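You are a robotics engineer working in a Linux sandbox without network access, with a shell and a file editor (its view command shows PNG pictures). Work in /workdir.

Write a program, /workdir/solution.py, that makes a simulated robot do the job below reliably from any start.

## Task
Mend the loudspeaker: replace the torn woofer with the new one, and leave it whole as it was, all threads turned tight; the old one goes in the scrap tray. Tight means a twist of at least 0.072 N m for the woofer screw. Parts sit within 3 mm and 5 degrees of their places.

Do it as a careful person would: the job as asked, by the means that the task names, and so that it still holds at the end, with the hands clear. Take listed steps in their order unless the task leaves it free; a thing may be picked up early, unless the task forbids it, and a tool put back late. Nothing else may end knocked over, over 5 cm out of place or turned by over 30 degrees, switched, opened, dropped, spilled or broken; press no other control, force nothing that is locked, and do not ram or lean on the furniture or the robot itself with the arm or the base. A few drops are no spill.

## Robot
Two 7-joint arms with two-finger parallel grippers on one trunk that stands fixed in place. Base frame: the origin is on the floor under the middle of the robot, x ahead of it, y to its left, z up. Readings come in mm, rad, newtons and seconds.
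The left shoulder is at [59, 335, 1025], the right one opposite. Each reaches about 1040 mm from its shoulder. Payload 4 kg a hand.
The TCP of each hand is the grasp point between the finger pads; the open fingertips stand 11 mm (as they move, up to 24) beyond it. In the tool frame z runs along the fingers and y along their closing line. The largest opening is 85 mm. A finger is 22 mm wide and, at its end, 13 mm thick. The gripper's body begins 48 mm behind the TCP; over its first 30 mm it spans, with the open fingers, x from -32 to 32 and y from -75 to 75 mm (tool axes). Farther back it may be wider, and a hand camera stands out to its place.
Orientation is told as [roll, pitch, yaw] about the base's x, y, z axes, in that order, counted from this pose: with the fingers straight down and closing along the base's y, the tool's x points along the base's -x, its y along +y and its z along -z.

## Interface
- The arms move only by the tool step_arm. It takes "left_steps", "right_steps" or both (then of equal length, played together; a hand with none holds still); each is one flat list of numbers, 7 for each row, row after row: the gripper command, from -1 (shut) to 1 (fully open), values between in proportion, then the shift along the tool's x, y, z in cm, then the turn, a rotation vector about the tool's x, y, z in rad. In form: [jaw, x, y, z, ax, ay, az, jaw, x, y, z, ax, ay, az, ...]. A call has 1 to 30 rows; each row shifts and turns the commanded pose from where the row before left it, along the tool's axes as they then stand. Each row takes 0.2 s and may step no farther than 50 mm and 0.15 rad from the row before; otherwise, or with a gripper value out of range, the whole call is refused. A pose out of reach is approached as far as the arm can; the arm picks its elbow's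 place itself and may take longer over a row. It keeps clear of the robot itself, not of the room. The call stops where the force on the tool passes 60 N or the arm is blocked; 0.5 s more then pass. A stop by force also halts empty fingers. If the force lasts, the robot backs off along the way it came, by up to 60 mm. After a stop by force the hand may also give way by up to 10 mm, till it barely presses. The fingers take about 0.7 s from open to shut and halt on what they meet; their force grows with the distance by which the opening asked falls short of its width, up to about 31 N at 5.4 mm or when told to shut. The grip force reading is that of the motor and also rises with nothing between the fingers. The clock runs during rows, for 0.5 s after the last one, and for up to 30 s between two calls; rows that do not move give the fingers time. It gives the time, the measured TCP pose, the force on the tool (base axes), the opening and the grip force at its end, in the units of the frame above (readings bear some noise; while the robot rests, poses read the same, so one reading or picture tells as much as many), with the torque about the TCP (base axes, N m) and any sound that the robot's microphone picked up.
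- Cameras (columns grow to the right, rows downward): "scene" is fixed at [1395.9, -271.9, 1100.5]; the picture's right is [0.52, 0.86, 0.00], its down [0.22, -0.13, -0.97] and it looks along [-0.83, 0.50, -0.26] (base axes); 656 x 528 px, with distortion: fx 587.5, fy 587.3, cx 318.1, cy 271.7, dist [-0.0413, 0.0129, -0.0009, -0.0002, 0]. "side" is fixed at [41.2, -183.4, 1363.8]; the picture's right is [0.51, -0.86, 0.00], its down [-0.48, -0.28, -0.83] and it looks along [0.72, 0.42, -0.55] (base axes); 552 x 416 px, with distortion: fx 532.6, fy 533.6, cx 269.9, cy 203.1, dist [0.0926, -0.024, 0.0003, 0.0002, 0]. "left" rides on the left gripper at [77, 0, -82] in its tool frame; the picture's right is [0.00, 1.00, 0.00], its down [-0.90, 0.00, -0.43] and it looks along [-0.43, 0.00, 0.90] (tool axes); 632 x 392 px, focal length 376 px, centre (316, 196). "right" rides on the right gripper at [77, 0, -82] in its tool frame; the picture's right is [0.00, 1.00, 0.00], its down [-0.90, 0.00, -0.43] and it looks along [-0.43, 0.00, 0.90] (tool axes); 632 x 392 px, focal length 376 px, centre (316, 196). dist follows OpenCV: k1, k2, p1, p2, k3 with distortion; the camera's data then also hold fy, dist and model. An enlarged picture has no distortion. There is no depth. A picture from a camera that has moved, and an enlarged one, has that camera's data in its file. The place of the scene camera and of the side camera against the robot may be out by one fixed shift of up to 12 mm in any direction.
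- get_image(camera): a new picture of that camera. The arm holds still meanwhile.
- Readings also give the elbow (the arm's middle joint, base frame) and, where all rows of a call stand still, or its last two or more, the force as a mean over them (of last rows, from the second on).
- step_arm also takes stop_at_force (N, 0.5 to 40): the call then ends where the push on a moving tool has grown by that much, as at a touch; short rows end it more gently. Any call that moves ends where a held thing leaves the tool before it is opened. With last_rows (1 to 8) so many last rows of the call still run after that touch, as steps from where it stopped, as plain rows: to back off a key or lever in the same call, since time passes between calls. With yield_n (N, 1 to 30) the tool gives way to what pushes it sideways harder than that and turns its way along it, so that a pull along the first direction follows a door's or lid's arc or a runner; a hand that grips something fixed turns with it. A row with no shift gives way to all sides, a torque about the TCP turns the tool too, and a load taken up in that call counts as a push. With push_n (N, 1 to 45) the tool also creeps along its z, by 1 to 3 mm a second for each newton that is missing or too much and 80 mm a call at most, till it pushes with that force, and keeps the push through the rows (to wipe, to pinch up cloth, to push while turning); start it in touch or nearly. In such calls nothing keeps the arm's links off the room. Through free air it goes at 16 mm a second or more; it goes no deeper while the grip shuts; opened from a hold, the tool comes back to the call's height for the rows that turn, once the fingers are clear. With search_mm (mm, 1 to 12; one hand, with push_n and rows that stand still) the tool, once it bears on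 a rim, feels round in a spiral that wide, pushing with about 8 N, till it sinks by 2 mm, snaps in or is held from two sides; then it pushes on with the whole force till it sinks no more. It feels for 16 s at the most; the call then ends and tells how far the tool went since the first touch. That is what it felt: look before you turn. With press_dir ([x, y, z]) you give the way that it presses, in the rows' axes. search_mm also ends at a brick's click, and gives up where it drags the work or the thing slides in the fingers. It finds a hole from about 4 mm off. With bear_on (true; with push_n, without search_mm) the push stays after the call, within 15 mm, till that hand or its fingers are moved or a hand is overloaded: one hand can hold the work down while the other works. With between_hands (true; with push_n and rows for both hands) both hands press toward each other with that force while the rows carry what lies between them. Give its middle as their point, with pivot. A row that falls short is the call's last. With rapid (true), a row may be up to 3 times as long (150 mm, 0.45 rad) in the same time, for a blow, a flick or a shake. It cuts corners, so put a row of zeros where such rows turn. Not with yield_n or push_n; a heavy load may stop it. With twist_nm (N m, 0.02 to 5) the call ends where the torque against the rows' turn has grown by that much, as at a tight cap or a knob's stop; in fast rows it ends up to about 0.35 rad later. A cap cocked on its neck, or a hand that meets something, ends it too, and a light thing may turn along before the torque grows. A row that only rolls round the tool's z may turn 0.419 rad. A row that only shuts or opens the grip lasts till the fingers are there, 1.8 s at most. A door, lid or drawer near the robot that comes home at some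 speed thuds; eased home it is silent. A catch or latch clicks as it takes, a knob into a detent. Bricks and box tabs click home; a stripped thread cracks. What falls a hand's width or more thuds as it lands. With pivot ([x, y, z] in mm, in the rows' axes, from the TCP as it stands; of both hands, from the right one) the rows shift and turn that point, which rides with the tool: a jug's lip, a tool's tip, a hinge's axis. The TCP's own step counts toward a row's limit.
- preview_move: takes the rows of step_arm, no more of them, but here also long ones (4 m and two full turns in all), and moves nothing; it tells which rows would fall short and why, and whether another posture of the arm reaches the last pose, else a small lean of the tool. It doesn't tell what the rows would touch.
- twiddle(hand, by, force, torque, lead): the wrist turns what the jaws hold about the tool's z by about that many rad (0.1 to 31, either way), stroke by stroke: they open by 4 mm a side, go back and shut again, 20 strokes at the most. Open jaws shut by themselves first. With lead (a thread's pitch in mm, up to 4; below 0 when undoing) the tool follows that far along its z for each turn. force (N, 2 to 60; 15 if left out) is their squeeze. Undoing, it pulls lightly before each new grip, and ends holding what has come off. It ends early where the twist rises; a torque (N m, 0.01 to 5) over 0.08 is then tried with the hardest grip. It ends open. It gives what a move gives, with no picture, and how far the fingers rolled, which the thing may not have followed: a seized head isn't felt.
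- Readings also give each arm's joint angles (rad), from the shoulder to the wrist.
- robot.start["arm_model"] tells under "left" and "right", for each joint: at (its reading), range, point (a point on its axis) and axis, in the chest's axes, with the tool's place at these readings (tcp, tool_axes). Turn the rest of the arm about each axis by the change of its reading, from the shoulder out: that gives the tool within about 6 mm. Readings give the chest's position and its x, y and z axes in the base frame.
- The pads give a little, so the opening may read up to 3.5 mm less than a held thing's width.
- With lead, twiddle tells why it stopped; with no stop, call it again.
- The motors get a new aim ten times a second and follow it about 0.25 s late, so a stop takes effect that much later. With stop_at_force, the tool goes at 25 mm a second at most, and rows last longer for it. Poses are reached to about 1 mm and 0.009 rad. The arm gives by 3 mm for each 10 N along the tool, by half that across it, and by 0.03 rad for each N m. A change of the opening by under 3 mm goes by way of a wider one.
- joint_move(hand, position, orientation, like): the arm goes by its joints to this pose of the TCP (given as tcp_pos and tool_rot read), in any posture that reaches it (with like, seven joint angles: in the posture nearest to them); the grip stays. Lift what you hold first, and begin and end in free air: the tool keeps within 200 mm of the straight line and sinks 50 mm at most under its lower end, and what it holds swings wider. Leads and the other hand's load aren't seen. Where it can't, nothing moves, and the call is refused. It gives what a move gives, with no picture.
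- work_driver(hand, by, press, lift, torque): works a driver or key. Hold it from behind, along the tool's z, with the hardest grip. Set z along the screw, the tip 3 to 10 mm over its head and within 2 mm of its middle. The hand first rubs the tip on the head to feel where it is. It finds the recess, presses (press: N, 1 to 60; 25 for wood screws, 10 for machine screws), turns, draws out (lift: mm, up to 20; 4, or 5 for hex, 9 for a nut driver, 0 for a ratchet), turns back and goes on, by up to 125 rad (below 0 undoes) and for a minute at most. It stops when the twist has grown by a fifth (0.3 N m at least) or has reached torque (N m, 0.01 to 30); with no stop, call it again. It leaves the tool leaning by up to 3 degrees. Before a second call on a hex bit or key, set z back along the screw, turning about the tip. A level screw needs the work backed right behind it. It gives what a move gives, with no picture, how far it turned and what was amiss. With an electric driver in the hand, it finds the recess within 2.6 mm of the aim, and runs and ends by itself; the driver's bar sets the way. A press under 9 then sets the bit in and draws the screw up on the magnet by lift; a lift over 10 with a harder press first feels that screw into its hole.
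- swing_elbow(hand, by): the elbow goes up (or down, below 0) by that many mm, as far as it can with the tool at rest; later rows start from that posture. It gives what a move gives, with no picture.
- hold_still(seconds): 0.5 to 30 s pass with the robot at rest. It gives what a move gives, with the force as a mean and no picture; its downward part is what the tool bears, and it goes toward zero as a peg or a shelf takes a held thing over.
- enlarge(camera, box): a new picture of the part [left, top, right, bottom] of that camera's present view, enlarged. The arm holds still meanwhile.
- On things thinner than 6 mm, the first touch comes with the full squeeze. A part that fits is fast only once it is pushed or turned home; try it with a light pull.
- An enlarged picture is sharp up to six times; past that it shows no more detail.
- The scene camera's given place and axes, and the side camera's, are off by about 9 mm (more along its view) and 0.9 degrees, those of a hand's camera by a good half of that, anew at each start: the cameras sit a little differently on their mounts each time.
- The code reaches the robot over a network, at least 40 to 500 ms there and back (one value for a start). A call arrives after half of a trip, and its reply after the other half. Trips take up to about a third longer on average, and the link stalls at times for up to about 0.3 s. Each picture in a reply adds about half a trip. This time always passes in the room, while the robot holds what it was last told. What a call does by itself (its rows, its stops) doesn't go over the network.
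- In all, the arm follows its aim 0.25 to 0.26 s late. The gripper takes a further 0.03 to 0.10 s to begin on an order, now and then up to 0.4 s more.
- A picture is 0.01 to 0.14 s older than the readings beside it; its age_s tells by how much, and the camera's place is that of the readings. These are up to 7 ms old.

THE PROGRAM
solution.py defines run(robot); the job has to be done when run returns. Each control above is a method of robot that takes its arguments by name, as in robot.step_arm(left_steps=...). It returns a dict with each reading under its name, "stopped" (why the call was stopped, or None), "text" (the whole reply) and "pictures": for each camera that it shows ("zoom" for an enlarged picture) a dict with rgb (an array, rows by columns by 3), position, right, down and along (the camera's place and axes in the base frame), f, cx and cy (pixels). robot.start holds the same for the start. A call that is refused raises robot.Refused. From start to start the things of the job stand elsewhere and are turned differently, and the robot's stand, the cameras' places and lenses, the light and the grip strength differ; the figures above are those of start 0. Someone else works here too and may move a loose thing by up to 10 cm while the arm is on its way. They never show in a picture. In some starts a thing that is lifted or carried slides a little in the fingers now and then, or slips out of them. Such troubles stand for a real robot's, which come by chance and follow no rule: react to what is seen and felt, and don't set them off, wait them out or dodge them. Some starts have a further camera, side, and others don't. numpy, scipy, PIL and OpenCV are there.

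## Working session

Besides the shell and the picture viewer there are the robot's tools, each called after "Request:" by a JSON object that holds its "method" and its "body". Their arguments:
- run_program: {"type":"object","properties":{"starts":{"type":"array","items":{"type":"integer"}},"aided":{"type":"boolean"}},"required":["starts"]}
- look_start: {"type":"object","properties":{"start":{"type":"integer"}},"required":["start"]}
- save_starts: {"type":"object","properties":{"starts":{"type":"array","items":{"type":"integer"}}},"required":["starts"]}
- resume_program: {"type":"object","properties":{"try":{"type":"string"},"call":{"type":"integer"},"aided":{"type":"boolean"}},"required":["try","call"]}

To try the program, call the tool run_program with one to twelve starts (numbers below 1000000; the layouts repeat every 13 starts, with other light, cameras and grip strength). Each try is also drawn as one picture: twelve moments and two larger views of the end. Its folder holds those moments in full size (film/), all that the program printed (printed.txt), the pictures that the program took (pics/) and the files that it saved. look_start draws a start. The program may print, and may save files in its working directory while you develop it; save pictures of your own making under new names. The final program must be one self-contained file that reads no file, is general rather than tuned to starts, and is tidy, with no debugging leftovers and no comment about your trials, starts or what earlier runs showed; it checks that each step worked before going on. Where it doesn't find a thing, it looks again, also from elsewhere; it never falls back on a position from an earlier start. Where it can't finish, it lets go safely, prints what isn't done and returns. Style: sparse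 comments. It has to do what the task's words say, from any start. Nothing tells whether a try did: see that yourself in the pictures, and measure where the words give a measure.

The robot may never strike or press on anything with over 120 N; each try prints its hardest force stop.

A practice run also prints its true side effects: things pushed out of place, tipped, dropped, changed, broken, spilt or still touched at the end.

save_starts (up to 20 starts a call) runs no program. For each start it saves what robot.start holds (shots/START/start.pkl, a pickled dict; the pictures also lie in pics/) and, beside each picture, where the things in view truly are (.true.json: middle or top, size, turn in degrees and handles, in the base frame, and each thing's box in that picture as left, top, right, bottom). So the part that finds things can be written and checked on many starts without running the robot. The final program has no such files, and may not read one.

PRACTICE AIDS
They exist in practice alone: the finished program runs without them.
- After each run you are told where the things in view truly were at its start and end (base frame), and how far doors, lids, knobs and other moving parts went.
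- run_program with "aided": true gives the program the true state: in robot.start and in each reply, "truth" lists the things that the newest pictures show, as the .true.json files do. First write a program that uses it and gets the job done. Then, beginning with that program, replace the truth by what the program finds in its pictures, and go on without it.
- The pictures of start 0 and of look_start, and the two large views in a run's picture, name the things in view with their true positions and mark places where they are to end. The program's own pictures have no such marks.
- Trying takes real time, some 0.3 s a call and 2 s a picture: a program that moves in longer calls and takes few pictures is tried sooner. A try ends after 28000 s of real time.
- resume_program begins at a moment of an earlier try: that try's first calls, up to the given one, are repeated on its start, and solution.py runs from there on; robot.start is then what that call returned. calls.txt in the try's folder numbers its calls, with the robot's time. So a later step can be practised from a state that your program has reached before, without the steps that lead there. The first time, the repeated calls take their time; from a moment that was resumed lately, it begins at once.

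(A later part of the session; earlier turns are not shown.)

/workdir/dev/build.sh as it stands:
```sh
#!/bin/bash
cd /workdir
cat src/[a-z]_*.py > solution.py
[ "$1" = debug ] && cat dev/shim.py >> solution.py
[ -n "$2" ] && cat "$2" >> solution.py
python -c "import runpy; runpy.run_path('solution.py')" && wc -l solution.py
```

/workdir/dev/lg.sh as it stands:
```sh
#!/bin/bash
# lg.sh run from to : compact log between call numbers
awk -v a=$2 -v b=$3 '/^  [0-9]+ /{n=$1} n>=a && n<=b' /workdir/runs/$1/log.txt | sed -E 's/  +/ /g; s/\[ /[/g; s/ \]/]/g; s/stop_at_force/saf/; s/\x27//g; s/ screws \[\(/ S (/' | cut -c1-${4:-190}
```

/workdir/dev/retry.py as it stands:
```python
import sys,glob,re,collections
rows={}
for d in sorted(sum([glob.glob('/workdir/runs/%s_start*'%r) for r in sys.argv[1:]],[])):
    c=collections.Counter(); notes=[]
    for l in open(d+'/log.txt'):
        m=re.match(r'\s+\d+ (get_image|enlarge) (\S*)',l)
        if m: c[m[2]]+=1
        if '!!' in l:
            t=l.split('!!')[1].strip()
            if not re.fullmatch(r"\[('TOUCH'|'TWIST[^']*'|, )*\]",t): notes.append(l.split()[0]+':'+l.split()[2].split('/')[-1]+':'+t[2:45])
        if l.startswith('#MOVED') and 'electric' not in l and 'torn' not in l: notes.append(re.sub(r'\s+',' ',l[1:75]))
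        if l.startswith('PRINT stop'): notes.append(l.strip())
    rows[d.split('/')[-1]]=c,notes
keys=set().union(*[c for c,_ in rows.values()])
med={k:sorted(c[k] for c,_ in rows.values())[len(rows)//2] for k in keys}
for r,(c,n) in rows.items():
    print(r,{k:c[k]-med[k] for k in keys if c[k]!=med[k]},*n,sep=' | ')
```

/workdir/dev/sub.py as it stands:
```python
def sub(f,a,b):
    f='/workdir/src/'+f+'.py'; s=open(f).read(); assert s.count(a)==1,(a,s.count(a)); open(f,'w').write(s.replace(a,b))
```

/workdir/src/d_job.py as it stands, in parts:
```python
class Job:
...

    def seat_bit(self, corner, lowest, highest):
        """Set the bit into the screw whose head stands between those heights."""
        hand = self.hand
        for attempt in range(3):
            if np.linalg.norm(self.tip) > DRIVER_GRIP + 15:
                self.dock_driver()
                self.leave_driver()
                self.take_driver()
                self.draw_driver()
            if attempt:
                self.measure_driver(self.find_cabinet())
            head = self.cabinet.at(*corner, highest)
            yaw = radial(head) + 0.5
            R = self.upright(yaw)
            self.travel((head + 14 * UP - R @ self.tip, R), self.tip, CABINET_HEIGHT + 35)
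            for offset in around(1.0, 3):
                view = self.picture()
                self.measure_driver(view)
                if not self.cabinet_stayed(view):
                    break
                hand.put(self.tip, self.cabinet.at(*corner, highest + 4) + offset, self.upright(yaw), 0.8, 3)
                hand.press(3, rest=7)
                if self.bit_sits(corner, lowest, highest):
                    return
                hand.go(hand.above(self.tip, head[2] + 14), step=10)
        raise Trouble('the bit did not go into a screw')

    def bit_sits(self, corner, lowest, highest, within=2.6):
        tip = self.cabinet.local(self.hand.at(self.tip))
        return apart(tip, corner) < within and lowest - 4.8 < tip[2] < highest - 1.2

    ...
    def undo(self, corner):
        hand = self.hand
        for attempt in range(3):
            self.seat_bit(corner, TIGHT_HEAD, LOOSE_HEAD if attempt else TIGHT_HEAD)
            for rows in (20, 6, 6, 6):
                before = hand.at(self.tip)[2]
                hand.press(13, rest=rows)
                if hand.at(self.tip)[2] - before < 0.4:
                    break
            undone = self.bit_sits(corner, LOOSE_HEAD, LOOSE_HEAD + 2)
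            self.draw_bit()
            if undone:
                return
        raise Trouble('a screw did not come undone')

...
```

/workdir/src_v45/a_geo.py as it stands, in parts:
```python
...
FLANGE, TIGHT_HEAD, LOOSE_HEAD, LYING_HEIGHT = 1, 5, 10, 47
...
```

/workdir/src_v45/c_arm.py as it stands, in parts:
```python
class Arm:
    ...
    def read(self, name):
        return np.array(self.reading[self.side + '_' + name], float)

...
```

```bash
cd /workdir && for s in 133 129 128 134; do echo == $s; grep -E "^ +[0-9]+ [0-9]+ (undo|tighten).*push_n|#    tip" runs/045_start$s/log.txt | sed -E 's/  +/ /g; s/\[ /[/g; s/ \]/]/g; s/\x27//g' | awk '/^# tip/{ if(l) print l, $3,$4,$5; l=""; next} {l=$1" "$3" r"$5" "$7; if(/TWIST/) l=l" TW"}' | sed 's/seat_bit/sb/; s/tighten/T/; s/undo/U/' | tr '\n' '|' | cut -c1-1700; echo; done
```

```text
== 133
46 U/sb r7 3} [-0.03 0.01 2.8]|47 U r20 13} [1.83 0.02 6.1]|48 U r6 13} [1.86 -0.27 6.4]|55 U/sb r7 3} [0.23 -0.12 2.95]|56 U r20 13} [1.77 0.16 7.35]|57 U r6 13} [1.76 0.26 7.35]|62 U/sb r7 3} [-0. -0.06 2.77]|63 U r20 13} [1.8 0.16 7.07]|64 U r6 13} [2.69 0.34 6.37]|69 U/sb r7 3} [0.23 0.34 7.68]|70 U r20 13} [1.88 -1.73 3.19]|75 U/sb r7 3} [-0.27 0.14 7.85]|76 U r20 13} [2.19 1.38 5.86]|83 U/sb r7 3} [0.03 0.51 3.25]|84 U r20 13} [0.38 0.02 6.16]|85 U r6 13} [0.71 0.46 6.86]|86 U r6 13} [0.78 0.42 6.86]|340 T/sb r7 3} [-0.3 0.22 7.84]|341 T r8 12} [0.01 -0.03 6.34]|342 T r30 10, TW [1.04 -0.02 1.74]|343 T r10 4, TW [1.34 -0.09 1.74]|350 T/sb r7 3} [0.05 -1.43 9.13]|356 T/sb r7 3} [1.73 0.16 9.11]|361 T/sb r7 3} [-0.39 0.25 7.74]|362 T r8 12} [-0.06 0.24 6.44]|363 T r30 10, TW [2.6 0.43 2.55]|364 T r10 4, [2.2 -0.07 2.55]|365 T r15 10, TW [3.13 -0.33 2.15]|370 T/sb r7 3} [-0.14 0.03 7.71]|371 T r8 12} [-0.18 0.07 6.21]|372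 T r30 10, TW [1.39 0.07 1.72]|373 T r10 4, TW [1.29 -0.07 1.72]|380 T/sb r7 3} [0.38 0.59 7.54]|381 T r8 12} [0.58 0.64 6.23]|382 T r30 10, TW [0.86 0.01 1.74]|383 T r10 4, TW [1.24 -0.14 1.74]|

== 129
46 U/sb r7 3} [-0.41 0.63 2.71]|47 U r20 13} [0.32 0.79 7.12]|48 U r6 13} [-0.05 1.33 7.11]|55 U/sb r7 3} [0.57 0.67 1.66]|56 U r20 13} [1.05 0.48 6.56]|57 U r6 13} [0.95 0.53 6.56]|64 U/sb r7 3} [-0.18 0.62 2.65]|65 U r20 13} [0.84 0.23 6.65]|66 U r6 13} [0.96 0.3 6.66]|73 U/sb r7 3} [-0.26 0.15 1.69]|74 U r20 13} [-0.06 0.03 6.19]|75 U r6 13} [0.14 0.05 6.19]|335 T/sb r7 3} [-0.15 0.45 7.45]|336 T r8 12} [-0.17 0.18 5.95]|337 T r30 10, TW [-0.02 0.62 1.66]|338 T r10 4, TW [0.5 0.36 1.66]|343 T/sb r7 3} [-0.29 0.59 7.24]|344 T r8 12} [-0.2 0.57 6.04]|345 T r30 10, TW [-0.11 0.74 1.95]|346 T r10 4, TW [-0.19 0.97 1.85]|352 T/sb r7 3} [-0.49 -0.02 7.37]|353 T r8 12} [-0.33 0.08 6.07]|354 T r30 10, TW [0.3 0.16 1.67]|355 T r10 4, TW [0.63 0.2 1.68]|362 T/sb r7 3} [2.01 -0.82 9.28]|368 T/sb r7 3} [0.05 0.4 7.37]|369 T r8 12} [-0.37 0.37 5.77]|370 T r30 10, TW [0.29 0.44 1.47]|371 T r10 4, TW [0.19 0.42 1.57]|

== 128
48 U/sb r7 3} [0.57 0.64 2.47]|49 U r20 13} [0.6 0.02 6.87]|50 U r6 13} [0.5 0.04 6.87]|57 U/sb r7 3} [0.46 0.79 2.03]|58 U r20 13} [1. 0.34 6.93]|59 U r6 13} [1.11 0.43 6.93]|64 U/sb r7 3} [0.03 0.15 2.87]|65 U r20 13} [0.84 -0.02 6.67]|66 U r6 13} [0.92 -0.23 6.67]|71 U/sb r7 3} [0.3 0.25 2.85]|72 U r20 13} [0.71 0.04 7.45]|73 U r6 13} [0.97 0.69 7.45]|343 T/sb r7 3} [0.08 0.23 7.96]|344 T r8 12} [-0.03 0.3 6.56]|345 T r30 10, TW [0.57 0.18 2.66]|346 T r10 4, TW [0.91 -0.01 1.66]|351 T/sb r7 3} [0.47 0.36 7.59]|352 T r8 12} [0.52 0.18 6.29]|353 T r30 10, TW [0.82 0.54 1.9]|354 T r10 4, TW [0.71 0.34 1.99]|360 T/sb r7 3} [-0.41 0.13 7.72]|361 T r8 12} [-0.43 -0.12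 6.12]|362 T r30 10, TW [0.03 0.03 2.02]|363 T r10 4, TW [0.16 0.16 2.02]|370 T/sb r7 3} [0.71 0.27 7.53]|371 T r8 12} [0.69 0.07 6.03]|372 T r30 10, TW [1.36 -0.02 2.03]|373 T r10 4, TW [1.11 0.25 1.93]|

== 134
48 U/sb r7 3} [0.24 -0.12 2.84]|49 U r20 13} [0.2 0.6 5.74]|50 U r6 13} [0.89 0.09 6.15]|51 U r6 13} [0.89 0.09 6.15]|56 U/sb r7 3} [0. 0.83 2.46]|57 U r20 13} [0.39 0.92 6.97]|58 U r6 13} [0.4 0.67 6.97]|63 U/sb r7 3} [0.33 0.66 2.29]|64 U r20 13} [0.28 0.33 6.2]|65 U r6 13} [0.61 0.18 6.2]|70 U/sb r7 3} [0.5 0.83 2.41]|71 U r20 13} [0.7 0.62 6.81]|72 U r6 13} [0.82 0.53 6.71]|339 T/sb r7 3} [0.3 0.32 7.21]|340 T r8 12} [0.28 0.42 5.61]|341 T r30 10, TW [1.57 0.72 2.03]|342 T r10 4, TW [1.66 0.49 1.12]|347 T/sb r7 3} [0.27 0.18 6.18]|348 T r8 12} [-0.04 0.46 4.58]|349 T r30 10, TW [1.14 0.5 1.9]|350 T r10 4, [0.91 0.59 2.]|351 T r15 10, TW [2.19 0.53 1.9]|356 T/sb r7 3} [-0.04 0.09 6.27]|357 T r8 12} [0.29 0.48 4.68]|358 T r30 10, TW [0.42 0.55 1.48]|359 T r10 4, TW [0.64 0.81 1.38]|364 T/sb r7 3} [-0.05 0.67 7.01]|365 T r8 12} [0.24 0.67 5.71]|366 T r30 10, TW [1.05 0.64 1.52]|367 T r10 4, TW [1.02 0.5 1.52]|
```

```bash
cd /workdir && python - <<'E'
exec(open('/workdir/dev/sub.py').read())
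sub('d_job','undone = self.bit_sits(corner, LOOSE_HEAD, LOOSE_HEAD + 2)','undone = self.bit_sits(corner, LOOSE_HEAD, LOOSE_HEAD + 2, 4.5)')
E
dev/build.sh debug
```

```text
1258 solution.py
```

Request:
{"method": "run_program", "body": {"starts": [9,5033,231052,137,138,139,140,141,142,143,144,145]}}

```text
start 9: the program ran to its end; ended at 770 s after 387 calls; force stops 0; side effects: none; picture: runs/049_start9/film.png
truly, at the start (base frame, mm): spare loudspeaker middle [640.0, 227.0, 806.0], turned -5.0 degrees; new woofer middle [401.0, 87.0, 773.0], turned 69.0 degrees; woofer screw middle [594.0, 151.0, 867.0], turned -5.0 degrees; woofer screw middle [601.0, 229.0, 867.0], turned -5.0 degrees; woofer screw middle [672.0, 144.0, 867.0], turned -5.0 degrees; woofer screw middle [679.0, 222.0, 867.0], turned -5.0 degrees; torn woofer middle [637.0, 187.0, 853.0], turned -5.0 degrees; scrap tray top [835.0, 125.0, 744.0], turned 0.0 degrees; electric cross screwdriver middle [346.0, 206.0, 899.0], turned -1.0 degrees; cross screwdriver middle [429.0, 204.0, 841.0], turned -1.0 degrees; way bar (green end pushed in: it drives in; red: o middle [345.0, 211.0, 848.0], slid to -5.0 (shut -5.0, open 5.0); electric cross screwdriver shaft middle [345.0, 205.0, 795.0], turned to -0.0 degrees (shut 0.0, open 360.0); tool block middle [388.0, 204.0, 775.0], turned -1.0 degrees; leaflet middle [672.0, 508.0, 873.0], turned 11.0 degrees
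truly, at the end (base frame, mm): spare loudspeaker middle [638.0, 227.0, 806.0], turned -6.0 degrees; new woofer middle [635.0, 186.0, 853.0], turned 85.0 degrees; woofer screw middle [592.0, 152.0, 867.0], turned 122.0 degrees; woofer screw middle [600.0, 229.0, 867.0], turned -50.0 degrees; woofer screw middle [669.0, 144.0, 867.0], turned -120.0 degrees; woofer screw middle [677.0, 222.0, 867.0], turned -120.0 degrees; torn woofer middle [817.0, 128.0, 777.0], turned -5.0 degrees; scrap tray top [835.0, 125.0, 744.0], turned 0.0 degrees; electric cross screwdriver middle [348.0, 206.0, 899.0], turned -1.0 degrees; way bar (green end pushed in: it drives in; red: o middle [347.0, 211.0, 848.0], slid to -5.0 (shut -5.0, open 5.0); cross screwdriver middle [429.0, 205.0, 841.0], turned -1.0 degrees; electric cross screwdriver shaft middle [346.0, 205.0, 795.0], turned to 8122.9 degrees (shut 0.0, open 360.0); tool block middle [388.0, 205.0, 775.0], turned -1.0 degrees
truly, parts that move: way bar (green end pushed in: it drives in; red: o slides from -5 (shut) to 5 (open) mm: -5 at the start, -5 to 5 on the way, -5 at the end; electric cross screwdriver shaft turns from 0 (shut) to 360 (open) degrees: -0 at the start, -0 to 17283.2 on the way, 8122.9 at the end
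done: the new woofer is in, its screws are tight and the torn one is in the scrap tray

start 5033: the program ran to its end; ended at 659 s after 405 calls; force stops 0; side effects: none; picture: runs/049_start5033/film.png
truly, at the start (base frame, mm): spare loudspeaker middle [627.0, 62.0, 806.0], turned 3.0 degrees; new woofer middle [450.0, 13.0, 773.0], turned 150.0 degrees; woofer screw middle [593.0, -19.0, 867.0], turned 3.0 degrees; woofer screw middle [589.0, 58.0, 867.0], turned 3.0 degrees; woofer screw middle [671.0, -15.0, 867.0], turned 3.0 degrees; woofer screw middle [666.0, 63.0, 867.0], turned 3.0 degrees; torn woofer middle [630.0, 22.0, 853.0], turned 3.0 degrees; scrap tray top [835.0, 25.0, 744.0], turned 0.0 degrees; electric cross screwdriver middle [353.0, 166.0, 899.0], turned 34.0 degrees; cross screwdriver middle [423.0, 211.0, 841.0], turned 34.0 degrees; way bar (green end pushed in: it drives in; red: o middle [350.0, 169.0, 848.0], slid to -5.0 (shut -5.0, open 5.0); electric cross screwdriver shaft middle [353.0, 165.0, 795.0], turned to -0.0 degrees (shut 0.0, open 360.0); tool block middle [388.0, 188.0, 775.0], turned 34.0 degrees
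truly, at the end (base frame, mm): spare loudspeaker middle [627.0, 61.0, 806.0], turned 3.0 degrees; new woofer middle [629.0, 21.0, 853.0], turned -177.0 degrees; woofer screw middle [592.0, -20.0, 867.0], turned -13.0 degrees; woofer screw middle [588.0, 58.0, 867.0], turned 7.0 degrees; woofer screw middle [670.0, -16.0, 867.0], turned -44.0 degrees; woofer screw middle [666.0, 62.0, 867.0], turned 15.0 degrees; torn woofer middle [819.0, 30.0, 777.0], turned 11.0 degrees; scrap tray top [835.0, 25.0, 744.0], turned 0.0 degrees; electric cross screwdriver middle [352.0, 166.0, 899.0], turned 34.0 degrees; way bar (green end pushed in: it drives in; red: o middle [350.0, 170.0, 848.0], slid to -5.0 (shut -5.0, open 5.0); cross screwdriver middle [423.0, 211.0, 841.0], turned 34.0 degrees; electric cross screwdriver shaft middle [353.0, 165.0, 795.0], turned to 7282.1 degrees (shut 0.0, open 360.0); tool block middle [388.0, 188.0, 775.0], turned 34.0 degrees
truly, parts that move: way bar (green end pushed in: it drives in; red: o slides from -5 (shut) to 5 (open) mm: -5 at the start, -5 to 5 on the way, -5 at the end; electric cross screwdriver shaft turns from 0 (shut) to 360 (open) degrees: -0 at the start, -0 to 16432.5 on the way, 7282.1 at the end
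done: the new woofer is in, its screws are tight and the torn one is in the scrap tray

start 231052: the program ran to its end; ended at 671 s after 392 calls; force stops 0; side effects: none; picture: runs/049_start231052/film.png
truly, at the start (base frame, mm): spare loudspeaker middle [682.0, 142.0, 806.0], turned 0.0 degrees; new woofer middle [503.0, 65.0, 773.0], turned -152.0 degrees; woofer screw middle [643.0, 63.0, 867.0], turned 0.0 degrees; woofer screw middle [643.0, 141.0, 867.0], turned 0.0 degrees; woofer screw middle [721.0, 63.0, 867.0], turned 0.0 degrees; woofer screw middle [721.0, 141.0, 867.0], turned 0.0 degrees; torn woofer middle [682.0, 102.0, 853.0], turned 0.0 degrees; scrap tray top [885.0, 75.0, 744.0], turned 0.0 degrees; electric cross screwdriver middle [439.0, 231.0, 899.0], turned 22.0 degrees; cross screwdriver middle [517.0, 261.0, 841.0], turned 22.0 degrees; way bar (green end pushed in: it drives in; red: o middle [438.0, 236.0, 848.0], slid to -5.0 (shut -5.0, open 5.0); electric cross screwdriver shaft middle [439.0, 231.0, 795.0], turned to -0.0 degrees (shut 0.0, open 360.0); tool block middle [479.0, 246.0, 775.0], turned 22.0 degrees
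truly, at the end (base frame, mm): spare loudspeaker middle [682.0, 141.0, 806.0], turned -1.0 degrees; new woofer middle [681.0, 102.0, 853.0], turned 179.0 degrees; woofer screw middle [642.0, 63.0, 867.0], turned 113.0 degrees; woofer screw middle [643.0, 141.0, 867.0], turned 113.0 degrees; woofer screw middle [720.0, 62.0, 867.0], turned -144.0 degrees; woofer screw middle [721.0, 140.0, 867.0], turned 34.0 degrees; torn woofer middle [867.0, 79.0, 777.0], turned 0.0 degrees; scrap tray top [885.0, 75.0, 744.0], turned 0.0 degrees; electric cross screwdriver middle [442.0, 233.0, 899.0], turned 22.0 degrees; way bar (green end pushed in: it drives in; red: o middle [439.0, 237.0, 848.0], slid to -5.0 (shut -5.0, open 5.0); cross screwdriver middle [517.0, 263.0, 841.0], turned 22.0 degrees; electric cross screwdriver shaft middle [440.0, 231.0, 795.0], turned to 6859.5 degrees (shut 0.0, open 360.0); tool block middle [479.0, 246.0, 775.0], turned 22.0 degrees
truly, parts that move: way bar (green end pushed in: it drives in; red: o slides from -5 (shut) to 5 (open) mm: -5 at the start, -5 to 5 on the way, -5 at the end; electric cross screwdriver shaft turns from 0 (shut) to 360 (open) degrees: -0 at the start, -0 to 16033 on the way, 6859.5 at the end
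done: the new woofer is in, its screws are tight and the torn one is in the scrap tray

start 137: the program ran to its end; ended at 739 s after 396 calls; force stops 0; side effects: none; picture: runs/049_start137/film.png
truly, at the start (base frame, mm): spare loudspeaker middle [628.0, 111.0, 806.0], turned -5.0 degrees; new woofer middle [397.0, 51.0, 773.0], turned -85.0 degrees; woofer screw middle [583.0, 35.0, 867.0], turned -5.0 degrees; woofer screw middle [589.0, 113.0, 867.0], turned -5.0 degrees; woofer screw middle [660.0, 29.0, 867.0], turned -5.0 degrees; woofer screw middle [667.0, 107.0, 867.0], turned -5.0 degrees; torn woofer middle [625.0, 71.0, 853.0], turned -5.0 degrees; scrap tray top [835.0, 75.0, 744.0], turned 0.0 degrees; electric cross screwdriver middle [362.0, 248.0, 899.0], turned -14.0 degrees; cross screwdriver middle [443.0, 227.0, 841.0], turned -14.0 degrees; way bar (green end pushed in: it drives in; red: o middle [363.0, 252.0, 848.0], slid to -5.0 (shut -5.0, open 5.0); electric cross screwdriver shaft middle [362.0, 247.0, 795.0], turned to -0.0 degrees (shut 0.0, open 360.0); tool block middle [403.0, 237.0, 775.0], turned -14.0 degrees; leaflet middle [762.0, 408.0, 873.0], turned -7.0 degrees
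truly, at the end (base frame, mm): spare loudspeaker middle [627.0, 111.0, 806.0], turned -6.0 degrees; new woofer middle [623.0, 70.0, 853.0], turned -96.0 degrees; woofer screw middle [580.0, 36.0, 867.0], turned -2.0 degrees; woofer screw middle [588.0, 113.0, 867.0], turned 28.0 degrees; woofer screw middle [658.0, 28.0, 867.0], turned -160.0 degrees; woofer screw middle [666.0, 106.0, 867.0], turned -84.0 degrees; torn woofer middle [819.0, 79.0, 777.0], turned 1.0 degrees; scrap tray top [835.0, 75.0, 744.0], turned 0.0 degrees; electric cross screwdriver middle [363.0, 246.0, 899.0], turned -13.0 degrees; way bar (green end pushed in: it drives in; red: o middle [364.0, 251.0, 848.0], slid to -5.0 (shut -5.0, open 5.0); cross screwdriver middle [443.0, 227.0, 841.0], turned -14.0 degrees; electric cross screwdriver shaft middle [362.0, 247.0, 795.0], turned to 7737.8 degrees (shut 0.0, open 360.0); tool block middle [403.0, 237.0, 775.0], turned -14.0 degrees
truly, parts that move: way bar (green end pushed in: it drives in; red: o slides from -5 (shut) to 5 (open) mm: -5 at the start, -5 to 5 on the way, -5 at the end; electric cross screwdriver shaft turns from 0 (shut) to 360 (open) degrees: -0 at the start, -0.4 to 16831 on the way, 7737.8 at the end
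done: the new woofer is in, its screws are tight and the torn one is in the scrap tray

start 138: the program ran to its end; ended at 626 s after 381 calls; force stops 0; side effects: none; picture: runs/049_start138/film.png
truly, at the start (base frame, mm): spare loudspeaker middle [634.0, 77.0, 806.0], turned -10.0 degrees; new woofer middle [408.0, 4.0, 773.0], turned 174.0 degrees; woofer screw middle [583.0, 5.0, 867.0], turned -10.0 degrees; woofer screw middle [596.0, 82.0, 867.0], turned -10.0 degrees; woofer screw middle [660.0, -8.0, 867.0], turned -10.0 degrees; woofer screw middle [673.0, 69.0, 867.0], turned -10.0 degrees; torn woofer middle [628.0, 37.0, 853.0], turned -10.0 degrees; scrap tray top [835.0, 25.0, 744.0], turned 0.0 degrees; electric cross screwdriver middle [376.0, 206.0, 899.0], turned 26.0 degrees; cross screwdriver middle [451.0, 242.0, 841.0], turned 26.0 degrees; way bar (green end pushed in: it drives in; red: o middle [374.0, 210.0, 848.0], slid to -5.0 (shut -5.0, open 5.0); electric cross screwdriver shaft middle [376.0, 205.0, 795.0], turned to -0.0 degrees (shut 0.0, open 360.0); tool block middle [414.0, 224.0, 775.0], turned 26.0 degrees; leaflet middle [759.0, 353.0, 873.0], turned -8.0 degrees
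truly, at the end (base frame, mm): spare loudspeaker middle [633.0, 76.0, 806.0], turned -11.0 degrees; new woofer middle [626.0, 37.0, 853.0], turned 169.0 degrees; woofer screw middle [580.0, 6.0, 867.0], turned -53.0 degrees; woofer screw middle [594.0, 83.0, 867.0], turned 136.0 degrees; woofer screw middle [657.0, -8.0, 867.0], turned 58.0 degrees; woofer screw middle [671.0, 68.0, 867.0], turned -107.0 degrees; torn woofer middle [819.0, 30.0, 777.0], turned -5.0 degrees; scrap tray top [835.0, 25.0, 744.0], turned 0.0 degrees; electric cross screwdriver middle [379.0, 207.0, 899.0], turned 26.0 degrees; way bar (green end pushed in: it drives in; red: o middle [375.0, 211.0, 848.0], slid to -5.0 (shut -5.0, open 5.0); cross screwdriver middle [451.0, 242.0, 841.0], turned 26.0 degrees; electric cross screwdriver shaft middle [376.0, 206.0, 795.0], turned to 6422.9 degrees (shut 0.0, open 360.0); tool block middle [414.0, 224.0, 775.0], turned 26.0 degrees
truly, parts that move: way bar (green end pushed in: it drives in; red: o slides from -5 (shut) to 5 (open) mm: -5 at the start, -5 to 5 on the way, -5 at the end; electric cross screwdriver shaft turns from 0 (shut) to 360 (open) degrees: -0 at the start, -0 to 15795.2 on the way, 6422.9 at the end
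done: the new woofer is in, its screws are tight and the torn one is in the scrap tray

start 139: the program ran to its end; ended at 698 s after 374 calls; force stops 0; side effects: none; picture: runs/049_start139/film.png
truly, at the start (base frame, mm): spare loudspeaker middle [640.0, 227.0, 806.0], turned -5.0 degrees; new woofer middle [401.0, 87.0, 773.0], turned 69.0 degrees; woofer screw middle [594.0, 151.0, 867.0], turned -5.0 degrees; woofer screw middle [601.0, 229.0, 867.0], turned -5.0 degrees; woofer screw middle [672.0, 144.0, 867.0], turned -5.0 degrees; woofer screw middle [679.0, 222.0, 867.0], turned -5.0 degrees; torn woofer middle [637.0, 187.0, 853.0], turned -5.0 degrees; scrap tray top [835.0, 125.0, 744.0], turned 0.0 degrees; electric cross screwdriver middle [346.0, 206.0, 899.0], turned -1.0 degrees; cross screwdriver middle [429.0, 204.0, 841.0], turned -1.0 degrees; way bar (green end pushed in: it drives in; red: o middle [345.0, 211.0, 848.0], slid to -5.0 (shut -5.0, open 5.0); electric cross screwdriver shaft middle [345.0, 205.0, 795.0], turned to -0.0 degrees (shut 0.0, open 360.0); tool block middle [388.0, 204.0, 775.0], turned -1.0 degrees; leaflet middle [672.0, 508.0, 873.0], turned 11.0 degrees
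truly, at the end (base frame, mm): spare loudspeaker middle [640.0, 227.0, 806.0], turned -6.0 degrees; new woofer middle [636.0, 187.0, 853.0], turned 85.0 degrees; woofer screw middle [593.0, 152.0, 867.0], turned 40.0 degrees; woofer screw middle [601.0, 230.0, 867.0], turned 170.0 degrees; woofer screw middle [671.0, 144.0, 867.0], turned -162.0 degrees; woofer screw middle [678.0, 222.0, 867.0], turned -116.0 degrees; torn woofer middle [819.0, 130.0, 777.0], turned -4.0 degrees; scrap tray top [835.0, 125.0, 744.0], turned 0.0 degrees; electric cross screwdriver middle [347.0, 208.0, 899.0], turned 0.0 degrees; way bar (green end pushed in: it drives in; red: o middle [346.0, 213.0, 848.0], slid to -5.0 (shut -5.0, open 5.0); cross screwdriver middle [429.0, 204.0, 841.0], turned -2.0 degrees; electric cross screwdriver shaft middle [346.0, 207.0, 795.0], turned to 7860.4 degrees (shut 0.0, open 360.0); tool block middle [388.0, 206.0, 775.0], turned -2.0 degrees
truly, parts that move: way bar (green end pushed in: it drives in; red: o slides from -5 (shut) to 5 (open) mm: -5 at the start, -5 to 5 on the way, -5 at the end; electric cross screwdriver shaft turns from 0 (shut) to 360 (open) degrees: -0 at the start, -0 to 16941.3 on the way, 7860.4 at the end
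done: the new woofer is in, its screws are tight and the torn one is in the scrap tray

start 140: the program ran to its end; ended at 475 s after 303 calls; force stops 0; side effects: none; picture: runs/049_start140/film.png
truly, at the start (base frame, mm): spare loudspeaker middle [634.0, 25.0, 806.0], turned 10.0 degrees; new woofer middle [376.0, -28.0, 773.0], turned -70.0 degrees; woofer screw middle [610.0, -60.0, 867.0], turned 10.0 degrees; woofer screw middle [596.0, 17.0, 867.0], turned 10.0 degrees; woofer screw middle [687.0, -46.0, 867.0], turned 10.0 degrees; woofer screw middle [673.0, 31.0, 867.0], turned 10.0 degrees; torn woofer middle [641.0, -15.0, 853.0], turned 10.0 degrees; scrap tray top [835.0, -25.0, 744.0], turned 0.0 degrees; electric cross screwdriver middle [379.0, 178.0, 899.0], turned -16.0 degrees; cross screwdriver middle [459.0, 155.0, 841.0], turned -16.0 degrees; way bar (green end pushed in: it drives in; red: o middle [380.0, 183.0, 848.0], slid to -5.0 (shut -5.0, open 5.0); electric cross screwdriver shaft middle [379.0, 178.0, 795.0], turned to -0.0 degrees (shut 0.0, open 360.0); tool block middle [419.0, 166.0, 775.0], turned -16.0 degrees
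truly, at the end (base frame, mm): spare loudspeaker middle [635.0, 25.0, 806.0], turned 10.0 degrees; new woofer middle [641.0, -14.0, 853.0], turned -80.0 degrees; woofer screw middle [610.0, -60.0, 872.0], turned -154.0 degrees; woofer screw middle [567.0, 117.0, 873.0], turned 143.0 degrees; woofer screw middle [685.0, 86.0, 873.0], turned 1.0 degrees; woofer screw middle [674.0, 136.0, 873.0], turned -158.0 degrees; torn woofer middle [821.0, -17.0, 777.0], turned 18.0 degrees; scrap tray top [835.0, -25.0, 744.0], turned 0.0 degrees; cross screwdriver middle [459.0, 155.0, 841.0], turned -16.0 degrees; screw stand middle [811.0, 141.0, 746.0], turned 19.0 degrees; electric cross screwdriver middle [381.0, 177.0, 899.0], turned -16.0 degrees; scrap tray middle [835.0, -25.0, 755.0], turned 0.0 degrees; leaflet middle [760.0, 357.0, 873.0], turned -4.0 degrees; way bar (green end pushed in: it drives in; red: o middle [381.0, 182.0, 848.0], slid to -5.0 (shut -5.0, open 5.0); tool block middle [419.0, 166.0, 775.0], turned -16.0 degrees; electric cross screwdriver shaft middle [379.0, 178.0, 795.0], turned to 16271.3 degrees (shut 0.0, open 360.0)
truly, parts that move: way bar (green end pushed in: it drives in; red: o slides from -5 (shut) to 5 (open) mm: -5 at the start, -5 to -5 on the way, -5 at the end; electric cross screwdriver shaft turns from 0 (shut) to 360 (open) degrees: -0 at the start, -0.3 to 16271.4 on the way, 16271.3 at the end
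stopped: a screw could not be picked up. Not done: put in screws, tighten screws

start 141: the program ran to its end; ended at 663 s after 381 calls; force stops 0; side effects: none; picture: runs/049_start141/film.png
truly, at the start (base frame, mm): spare loudspeaker middle [646.0, 46.0, 806.0], turned 6.0 degrees; new woofer middle [379.0, -31.0, 773.0], turned 40.0 degrees; woofer screw middle [615.0, -37.0, 867.0], turned 6.0 degrees; woofer screw middle [607.0, 41.0, 867.0], turned 6.0 degrees; woofer screw middle [693.0, -28.0, 867.0], turned 6.0 degrees; woofer screw middle [685.0, 49.0, 867.0], turned 6.0 degrees; torn woofer middle [650.0, 6.0, 853.0], turned 6.0 degrees; scrap tray top [835.0, 25.0, 744.0], turned 0.0 degrees; electric cross screwdriver middle [350.0, 110.0, 899.0], turned 25.0 degrees; cross screwdriver middle [426.0, 144.0, 841.0], turned 25.0 degrees; way bar (green end pushed in: it drives in; red: o middle [348.0, 114.0, 848.0], slid to -5.0 (shut -5.0, open 5.0); electric cross screwdriver shaft middle [351.0, 109.0, 795.0], turned to -0.0 degrees (shut 0.0, open 360.0); tool block middle [389.0, 127.0, 775.0], turned 25.0 degrees
truly, at the end (base frame, mm): spare loudspeaker middle [645.0, 46.0, 806.0], turned 6.0 degrees; new woofer middle [650.0, 5.0, 853.0], turned 6.0 degrees; woofer screw middle [615.0, -37.0, 867.0], turned 113.0 degrees; woofer screw middle [692.0, -29.0, 867.0], turned 33.0 degrees; woofer screw middle [684.0, 49.0, 867.0], turned 163.0 degrees; torn woofer middle [818.0, 32.0, 777.0], turned 14.0 degrees; scrap tray top [835.0, 25.0, 744.0], turned 0.0 degrees; electric cross screwdriver middle [352.0, 107.0, 899.0], turned 26.0 degrees; way bar (green end pushed in: it drives in; red: o middle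 [349.0, 112.0, 849.0], slid to -5.0 (shut -5.0, open 5.0); cross screwdriver middle [427.0, 144.0, 841.0], turned 25.0 degrees; electric cross screwdriver shaft middle [351.0, 109.0, 795.0], turned to 7409.1 degrees (shut 0.0, open 360.0); tool block middle [389.0, 127.0, 775.0], turned 25.0 degrees
truly, parts that move: way bar (green end pushed in: it drives in; red: o slides from -5 (shut) to 5 (open) mm: -5 at the start, -5 to 5 on the way, -5 at the end; electric cross screwdriver shaft turns from 0 (shut) to 360 (open) degrees: -0 at the start, -0.2 to 16544.7 on the way, 7409.1 at the end
done: the new woofer is in, its screws are tight and the torn one is in the scrap tray

start 142: the program ran to its end; ended at 678 s after 387 calls; force stops 0; side effects: none; picture: runs/049_start142/film.png
truly, at the start (base frame, mm): spare loudspeaker middle [646.0, 226.0, 806.0], turned -5.0 degrees; new woofer middle [409.0, 104.0, 773.0], turned -173.0 degrees; woofer screw middle [600.0, 151.0, 867.0], turned -5.0 degrees; woofer screw middle [607.0, 228.0, 867.0], turned -5.0 degrees; woofer screw middle [677.0, 144.0, 867.0], turned -5.0 degrees; woofer screw middle [684.0, 221.0, 867.0], turned -5.0 degrees; torn woofer middle [642.0, 186.0, 853.0], turned -5.0 degrees; scrap tray top [835.0, 125.0, 744.0], turned 0.0 degrees; cross screwdriver middle [434.0, 284.0, 841.0], turned 15.0 degrees; electric cross screwdriver middle [353.0, 263.0, 899.0], turned 15.0 degrees; way bar (green end pushed in: it drives in; red: o middle [352.0, 268.0, 848.0], slid to -5.0 (shut -5.0, open 5.0); electric cross screwdriver shaft middle [353.0, 263.0, 795.0], turned to -0.0 degrees (shut 0.0, open 360.0); tool block middle [394.0, 273.0, 775.0], turned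 15.0 degrees; leaflet middle [770.0, 473.0, 873.0], turned -3.0 degrees
truly, at the end (base frame, mm): spare loudspeaker middle [645.0, 226.0, 806.0], turned -5.0 degrees; new woofer middle [642.0, 186.0, 853.0], turned 174.0 degrees; woofer screw middle [599.0, 151.0, 867.0], turned -111.0 degrees; woofer screw middle [606.0, 228.0, 867.0], turned -103.0 degrees; woofer screw middle [676.0, 143.0, 867.0], turned 69.0 degrees; woofer screw middle [684.0, 221.0, 867.0], turned -37.0 degrees; torn woofer middle [820.0, 130.0, 777.0], turned -5.0 degrees; scrap tray top [835.0, 125.0, 744.0], turned 0.0 degrees; electric cross screwdriver middle [353.0, 262.0, 899.0], turned 16.0 degrees; way bar (green end pushed in: it drives in; red: o middle [351.0, 267.0, 849.0], slid to -5.0 (shut -5.0, open 5.0); cross screwdriver middle [433.0, 284.0, 841.0], turned 15.0 degrees; electric cross screwdriver shaft middle [353.0, 263.0, 795.0], turned to 4895.0 degrees (shut 0.0, open 360.0); tool block middle [393.0, 274.0, 775.0], turned 15.0 degrees
truly, parts that move: way bar (green end pushed in: it drives in; red: o slides from -5 (shut) to 5 (open) mm: -5 at the start, -5 to 5 on the way, -5 at the end; electric cross screwdriver shaft turns from 0 (shut) to 360 (open) degrees: -0 at the start, -0 to 16139 on the way, 4895 at the end
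done: the new woofer is in, its screws are tight and the torn one is in the scrap tray

start 143: the program ran to its end; ended at 704 s after 380 calls; force stops 0; side effects: none; picture: runs/049_start143/film.png
truly, at the start (base frame, mm): spare loudspeaker middle [666.0, 184.0, 806.0], turned 2.0 degrees; new woofer middle [462.0, 99.0, 773.0], turned -99.0 degrees; woofer screw middle [630.0, 104.0, 867.0], turned 2.0 degrees; woofer screw middle [627.0, 182.0, 867.0], turned 2.0 degrees; woofer screw middle [708.0, 106.0, 867.0], turned 2.0 degrees; woofer screw middle [705.0, 184.0, 867.0], turned 2.0 degrees; torn woofer middle [667.0, 144.0, 853.0], turned 2.0 degrees; scrap tray top [885.0, 125.0, 744.0], turned 0.0 degrees; electric cross screwdriver middle [426.0, 289.0, 899.0], turned -8.0 degrees; cross screwdriver middle [509.0, 276.0, 841.0], turned -8.0 degrees; way bar (green end pushed in: it drives in; red: o middle [427.0, 293.0, 848.0], slid to -5.0 (shut -5.0, open 5.0); electric cross screwdriver shaft middle [426.0, 288.0, 795.0], turned to -0.0 degrees (shut 0.0, open 360.0); tool block middle [468.0, 282.0, 775.0], turned -8.0 degrees
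truly, at the end (base frame, mm): spare loudspeaker middle [666.0, 184.0, 806.0], turned 2.0 degrees; new woofer middle [667.0, 143.0, 853.0], turned -88.0 degrees; woofer screw middle [629.0, 104.0, 867.0], turned 70.0 degrees; woofer screw middle [627.0, 182.0, 867.0], turned -100.0 degrees; woofer screw middle [707.0, 106.0, 867.0], turned 171.0 degrees; woofer screw middle [705.0, 184.0, 867.0], turned 146.0 degrees; torn woofer middle [868.0, 130.0, 777.0], turned 3.0 degrees; scrap tray top [885.0, 125.0, 744.0], turned 0.0 degrees
truly, parts that move: way bar (green end pushed in: it drives in; red: o slides from -5 (shut) to 5 (open) mm: -5 at the start, -5 to 5 on the way, 5 at the end; electric cross screwdriver shaft turns from 0 (shut) to 360 (open) degrees: -0 at the start, -0 to 17233.9 on the way, 8073.8 at the end
stopped: the electric driver is nowhere to be seen. Not done: tighten screws

start 144: the program ran to its end; ended at 603 s after 372 calls; force stops 0; side effects: none; picture: runs/049_start144/film.png
truly, at the start (base frame, mm): spare loudspeaker middle [634.0, 93.0, 806.0], turned 2.0 degrees; new woofer middle [437.0, -4.0, 773.0], turned 90.0 degrees; woofer screw middle [597.0, 13.0, 867.0], turned 2.0 degrees; woofer screw middle [595.0, 91.0, 867.0], turned 2.0 degrees; woofer screw middle [675.0, 15.0, 867.0], turned 2.0 degrees; woofer screw middle [673.0, 93.0, 867.0], turned 2.0 degrees; torn woofer middle [635.0, 53.0, 853.0], turned 2.0 degrees; scrap tray top [835.0, 25.0, 744.0], turned 0.0 degrees; electric cross screwdriver middle [362.0, 232.0, 899.0], turned 5.0 degrees; cross screwdriver middle [445.0, 238.0, 841.0], turned 5.0 degrees; way bar (green end pushed in: it drives in; red: o middle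 [361.0, 237.0, 848.0], slid to -5.0 (shut -5.0, open 5.0); electric cross screwdriver shaft middle [362.0, 231.0, 795.0], turned to -0.0 degrees (shut 0.0, open 360.0); tool block middle [404.0, 235.0, 775.0], turned 5.0 degrees
truly, at the end (base frame, mm): spare loudspeaker middle [633.0, 93.0, 806.0], turned 1.0 degrees; new woofer middle [633.0, 52.0, 853.0], turned 91.0 degrees; woofer screw middle [595.0, 13.0, 867.0], turned -46.0 degrees; woofer screw middle [594.0, 91.0, 867.0], turned 75.0 degrees; woofer screw middle [673.0, 14.0, 867.0], turned -31.0 degrees; woofer screw middle [672.0, 92.0, 867.0], turned -36.0 degrees; torn woofer middle [818.0, 30.0, 777.0], turned 6.0 degrees; scrap tray top [835.0, 25.0, 744.0], turned 0.0 degrees; electric cross screwdriver middle [360.0, 233.0, 899.0], turned 5.0 degrees; way bar (green end pushed in: it drives in; red: o middle [360.0, 237.0, 848.0], slid to -5.0 (shut -5.0, open 5.0); cross screwdriver middle [444.0, 238.0, 841.0], turned 5.0 degrees; electric cross screwdriver shaft middle [361.0, 231.0, 795.0], turned to 6975.9 degrees (shut 0.0, open 360.0); tool block middle [403.0, 235.0, 775.0], turned 5.0 degrees
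truly, parts that move: way bar (green end pushed in: it drives in; red: o slides from -5 (shut) to 5 (open) mm: -5 at the start, -5 to 5 on the way, -5 at the end; electric cross screwdriver shaft turns from 0 (shut) to 360 (open) degrees: -0 at the start, -0 to 16232.4 on the way, 6975.9 at the end
done: the new woofer is in, its screws are tight and the torn one is in the scrap tray

start 145: the program ran to its end; ended at 798 s after 457 calls; force stops 0; side effects: none; picture: runs/049_start145/film.png
truly, at the start (base frame, mm): spare loudspeaker middle [627.0, 62.0, 806.0], turned 3.0 degrees; new woofer middle [450.0, 13.0, 773.0], turned 150.0 degrees; woofer screw middle [593.0, -19.0, 867.0], turned 3.0 degrees; woofer screw middle [589.0, 58.0, 867.0], turned 3.0 degrees; woofer screw middle [671.0, -15.0, 867.0], turned 3.0 degrees; woofer screw middle [666.0, 63.0, 867.0], turned 3.0 degrees; torn woofer middle [630.0, 22.0, 853.0], turned 3.0 degrees; scrap tray top [835.0, 25.0, 744.0], turned 0.0 degrees; electric cross screwdriver middle [353.0, 166.0, 899.0], turned 34.0 degrees; cross screwdriver middle [423.0, 211.0, 841.0], turned 34.0 degrees; way bar (green end pushed in: it drives in; red: o middle [350.0, 169.0, 848.0], slid to -5.0 (shut -5.0, open 5.0); electric cross screwdriver shaft middle [353.0, 165.0, 795.0], turned to -0.0 degrees (shut 0.0, open 360.0); tool block middle [388.0, 188.0, 775.0], turned 34.0 degrees
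truly, at the end (base frame, mm): spare loudspeaker middle [627.0, 62.0, 806.0], turned 3.0 degrees; new woofer middle [630.0, 21.0, 853.0], turned -177.0 degrees; woofer screw middle [593.0, -19.0, 867.0], turned 66.0 degrees; woofer screw middle [589.0, 59.0, 867.0], turned -141.0 degrees; woofer screw middle [671.0, -15.0, 867.0], turned 158.0 degrees; woofer screw middle [666.0, 63.0, 867.0], turned 20.0 degrees; torn woofer middle [818.0, 31.0, 777.0], turned 11.0 degrees; scrap tray top [835.0, 25.0, 744.0], turned 0.0 degrees; electric cross screwdriver middle [354.0, 168.0, 899.0], turned 35.0 degrees; way bar (green end pushed in: it drives in; red: o middle [351.0, 170.0, 848.0], slid to -5.0 (shut -5.0, open 5.0); cross screwdriver middle [423.0, 211.0, 841.0], turned 34.0 degrees; electric cross screwdriver shaft middle [353.0, 165.0, 795.0], turned to 7000.6 degrees (shut 0.0, open 360.0); tool block middle [388.0, 188.0, 775.0], turned 34.0 degrees
truly, parts that move: way bar (green end pushed in: it drives in; red: o slides from -5 (shut) to 5 (open) mm: -5 at the start, -5 to 5 on the way, -5 at the end; electric cross screwdriver shaft turns from 0 (shut) to 360 (open) degrees: -0 at the start, -0 to 16694.6 on the way, 7000.6 at the end
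done: the new woofer is in, its screws are tight and the torn one is in the scrap tray
```

```bash
cd /workdir && python dev/retry.py 049 | sed -E "s/[0-9]+:set_way:heard: click'\]//g; s/[0-9]+:dock_driver:the left tool went since the first touch: \[/DS/g" | cut -c1-400; echo; dev/lg.sh 049_start143 352 385 210
```

```text
049_start137 | {} |  | 
049_start138 | {'tighten/seat_bit': 2} | DS |  | DS | 
049_start139 | {'fit_new_woofer/lift_woofer': 2} |  | 
049_start140 | {'green_shows': -1, 'fit_new_woofer/find_woofer/scan': 1, 'set_way/turn_in_dock': -2, 'tighten/seat_bit': -4, 'leave_driver/turn_in_dock': -1, 'find_cabinet': -1, 'take_driver': -1, 'insert_screw/see_head': -3, 'set_way/green_shows': -4, 'fit_new_woofer/find_cabinet': 1, 'insert_screw/pick_screw/see_head': 3, 'insert_screw/carry_screw/screw_lean': -3, 'dock_driver': -3, 'fit_new_woo
049_start141 | {'undo/seat_bit': 1} |  | 
049_start142 | {} |  | DS | 
049_start143 | {'fit_new_woofer/find_woofer/scan': 1, 'set_way/turn_in_dock': -1, 'leave_driver/turn_in_dock': -1, 'find_cabinet': 1, 'take_driver': 2, 'set_way/green_shows': -2, 'fit_new_woofer/find_cabinet': 1, 'take_driver/find_driver/scan': 7, 'dock_driver': -3, 'fit_new_woofer/lift_woofer': 1, 'set_way': -1} | 193:carry:heard: thud', 'stopped in row 12 (left hand |  | 355:dock_driver:heard: t
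049_start144 | {} |  | 
049_start145 | {'fit_new_woofer/seat_woofer': 1} |  | 
049_start231052 | {} |  | 
049_start5033 | {} | DS |  | 
049_start9 | {} |  | 

 352 649 tighten l 30 {push_n: 10, twist_nm: 0.13} [630. 102.9 1071.6] F [0.3 -0.2 -1.] Tz 0.03 w 42.1 j 1.22 2.37 !! [TWIST stopped in row 24 ]
# tip [1.19 0.29 1.7]
 353 651 tighten l 10 {push_n: 4, twist_nm: 0.13} [629.1 102.8 1071.5] F [0. -0.7 -2.4] Tz 0.16 w 42.1 j 1.25 2.46 !! [TWIST stopped in row 4 (]
# tip [0.96 0.32 1.6]
 354 653 tighten/draw_bit l 7 [629.5 102.6 1101.2] F [0.3 -0.4 -3.3] Tz 0.0 w 42.1 j 1.15 2.45 
 355 658 dock_driver l 30 [480.2 152.8 1105.5] F [-0.8 0.3 0.5] Tz -0.02 w 0.0 j 0.99 0.35 !! [heard: thud, stopped in row 25 (left hand): the held thing left the tool; the commanded pose is now the measured on
 356 664 find_cabinet l 22 [642.5 177.8 1029.5] F [-0.7 -0.7 0.5] Tz 0.01 w 0.0 j 1.14 2.31 
 357 get_image find_cabinet
# settle CABINET [666.52 143.69 869.95] 1.7 sup 0.76
# cabinet [666.52 143.69 869.95] 1.67 sup 0.76
 358 671 take_driver l 28 [425.6 287.8 992.6] F [0.2 1. -0.2] Tz 0.0 w 70.3 j 1.46 0.02 
 359 get_image take_driver
# free DRIVER [559.81 306.7 795.02] sup 0.16
 360 673 take_driver l 4 [425.9 286.9 993.5] F [-0.7 -0.3 0.4] Tz 0.03 w 70.3 j 1.45 0.02 
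 361 get_image take_driver
# free DRIVER [558.13 303.65 793.84] sup 0.19
 362 680 take_driver/find_driver/scan l 26 [403.9 192.4 1176.7] F [-0.3 0.1 -0.1] Tz -0.01 w 70.3 j 1.06 2.52 
 363 get_image take_driver/find_driver/scan
 364 682 take_driver/find_driver/scan l 7 [383.2 37. 1178.9] F [0.6 0.2 0.1] Tz 0.02 w 70.3 j 0.87 2.44 
 365 get_image take_driver/find_driver/scan
 366 685 take_driver/find_driver/scan l 7 [292.5 141.9 1176.8] F [-0.1 0.7 -0.5] Tz -0.04 w 70.3 j 1.29 2.60 
 367 get_image take_driver/find_driver/scan
 368 688 take_driver/find_driver/scan l 9 [496.9 169. 1179.8] F [-0.5 -0.2 0.4] Tz -0.01 w 70.3 j 0.81 2.46 
 369 get_image take_driver/find_driver/scan
 370 691 take_driver/find_driver/scan l 8 [400.2 335.2 1176.2] F [-0.5 0. 0.8] Tz 0.01 w 70.3 j 1.17 2.60 
 371 get_image take_driver/find_driver/scan
 372 694 take_driver/find_driver/scan l 11 [470.4 23.2 1178.7] F [0.3 -0.2 0.3] Tz -0.02 w 70.3 j 0.74 2.40 
 373 get_image take_driver/find_driver/scan
 374 697 take_driver/find_driver/scan l 8 [282.6 -12.5 1178.1] F [-0.1 -0.3 -0.2] Tz 0.03 w 70.3 j 0.93 2.42 
 375 get_image take_driver/find_driver/scan
PRINT stopped: the electric driver is nowhere to be seen. Not done: tighten screws
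 376 699 let_go r 3 [349.6 -429. 1149.4] F [-0.4 -0.2 -0.2] Tz 0.0 w 0.1 j 1.54 2.47 
 377 701 let_go/set_down l 4 [282.8 -12.5 1178.] F [0.6 -0.1 0.2] Tz 0.0 w 85.2 j 0.93 2.42 
 378 702 let_go/set_down l 3 [282.8 -12. 1193.7] F [-0.7 0.2 1.1] Tz -0.03 w 85.2 j 0.87 2.53 !! [left hand out of reach, approached as far as the arm can: row 2 (row 2: joint 6 at its end (1 is at the shoulder
 379 703 let_go/set_down l 2 [282.6 -12.7 1197.3] F [-0.2 -0.3 0.2] Tz 0.01 w 85.2 j 0.87 2.59 
 380 704 let_go l 2 [282.7 -12.7 1197.2] F [0. 0.6 0.7] Tz -0.03 w 85.2 j 0.87 2.59 
```

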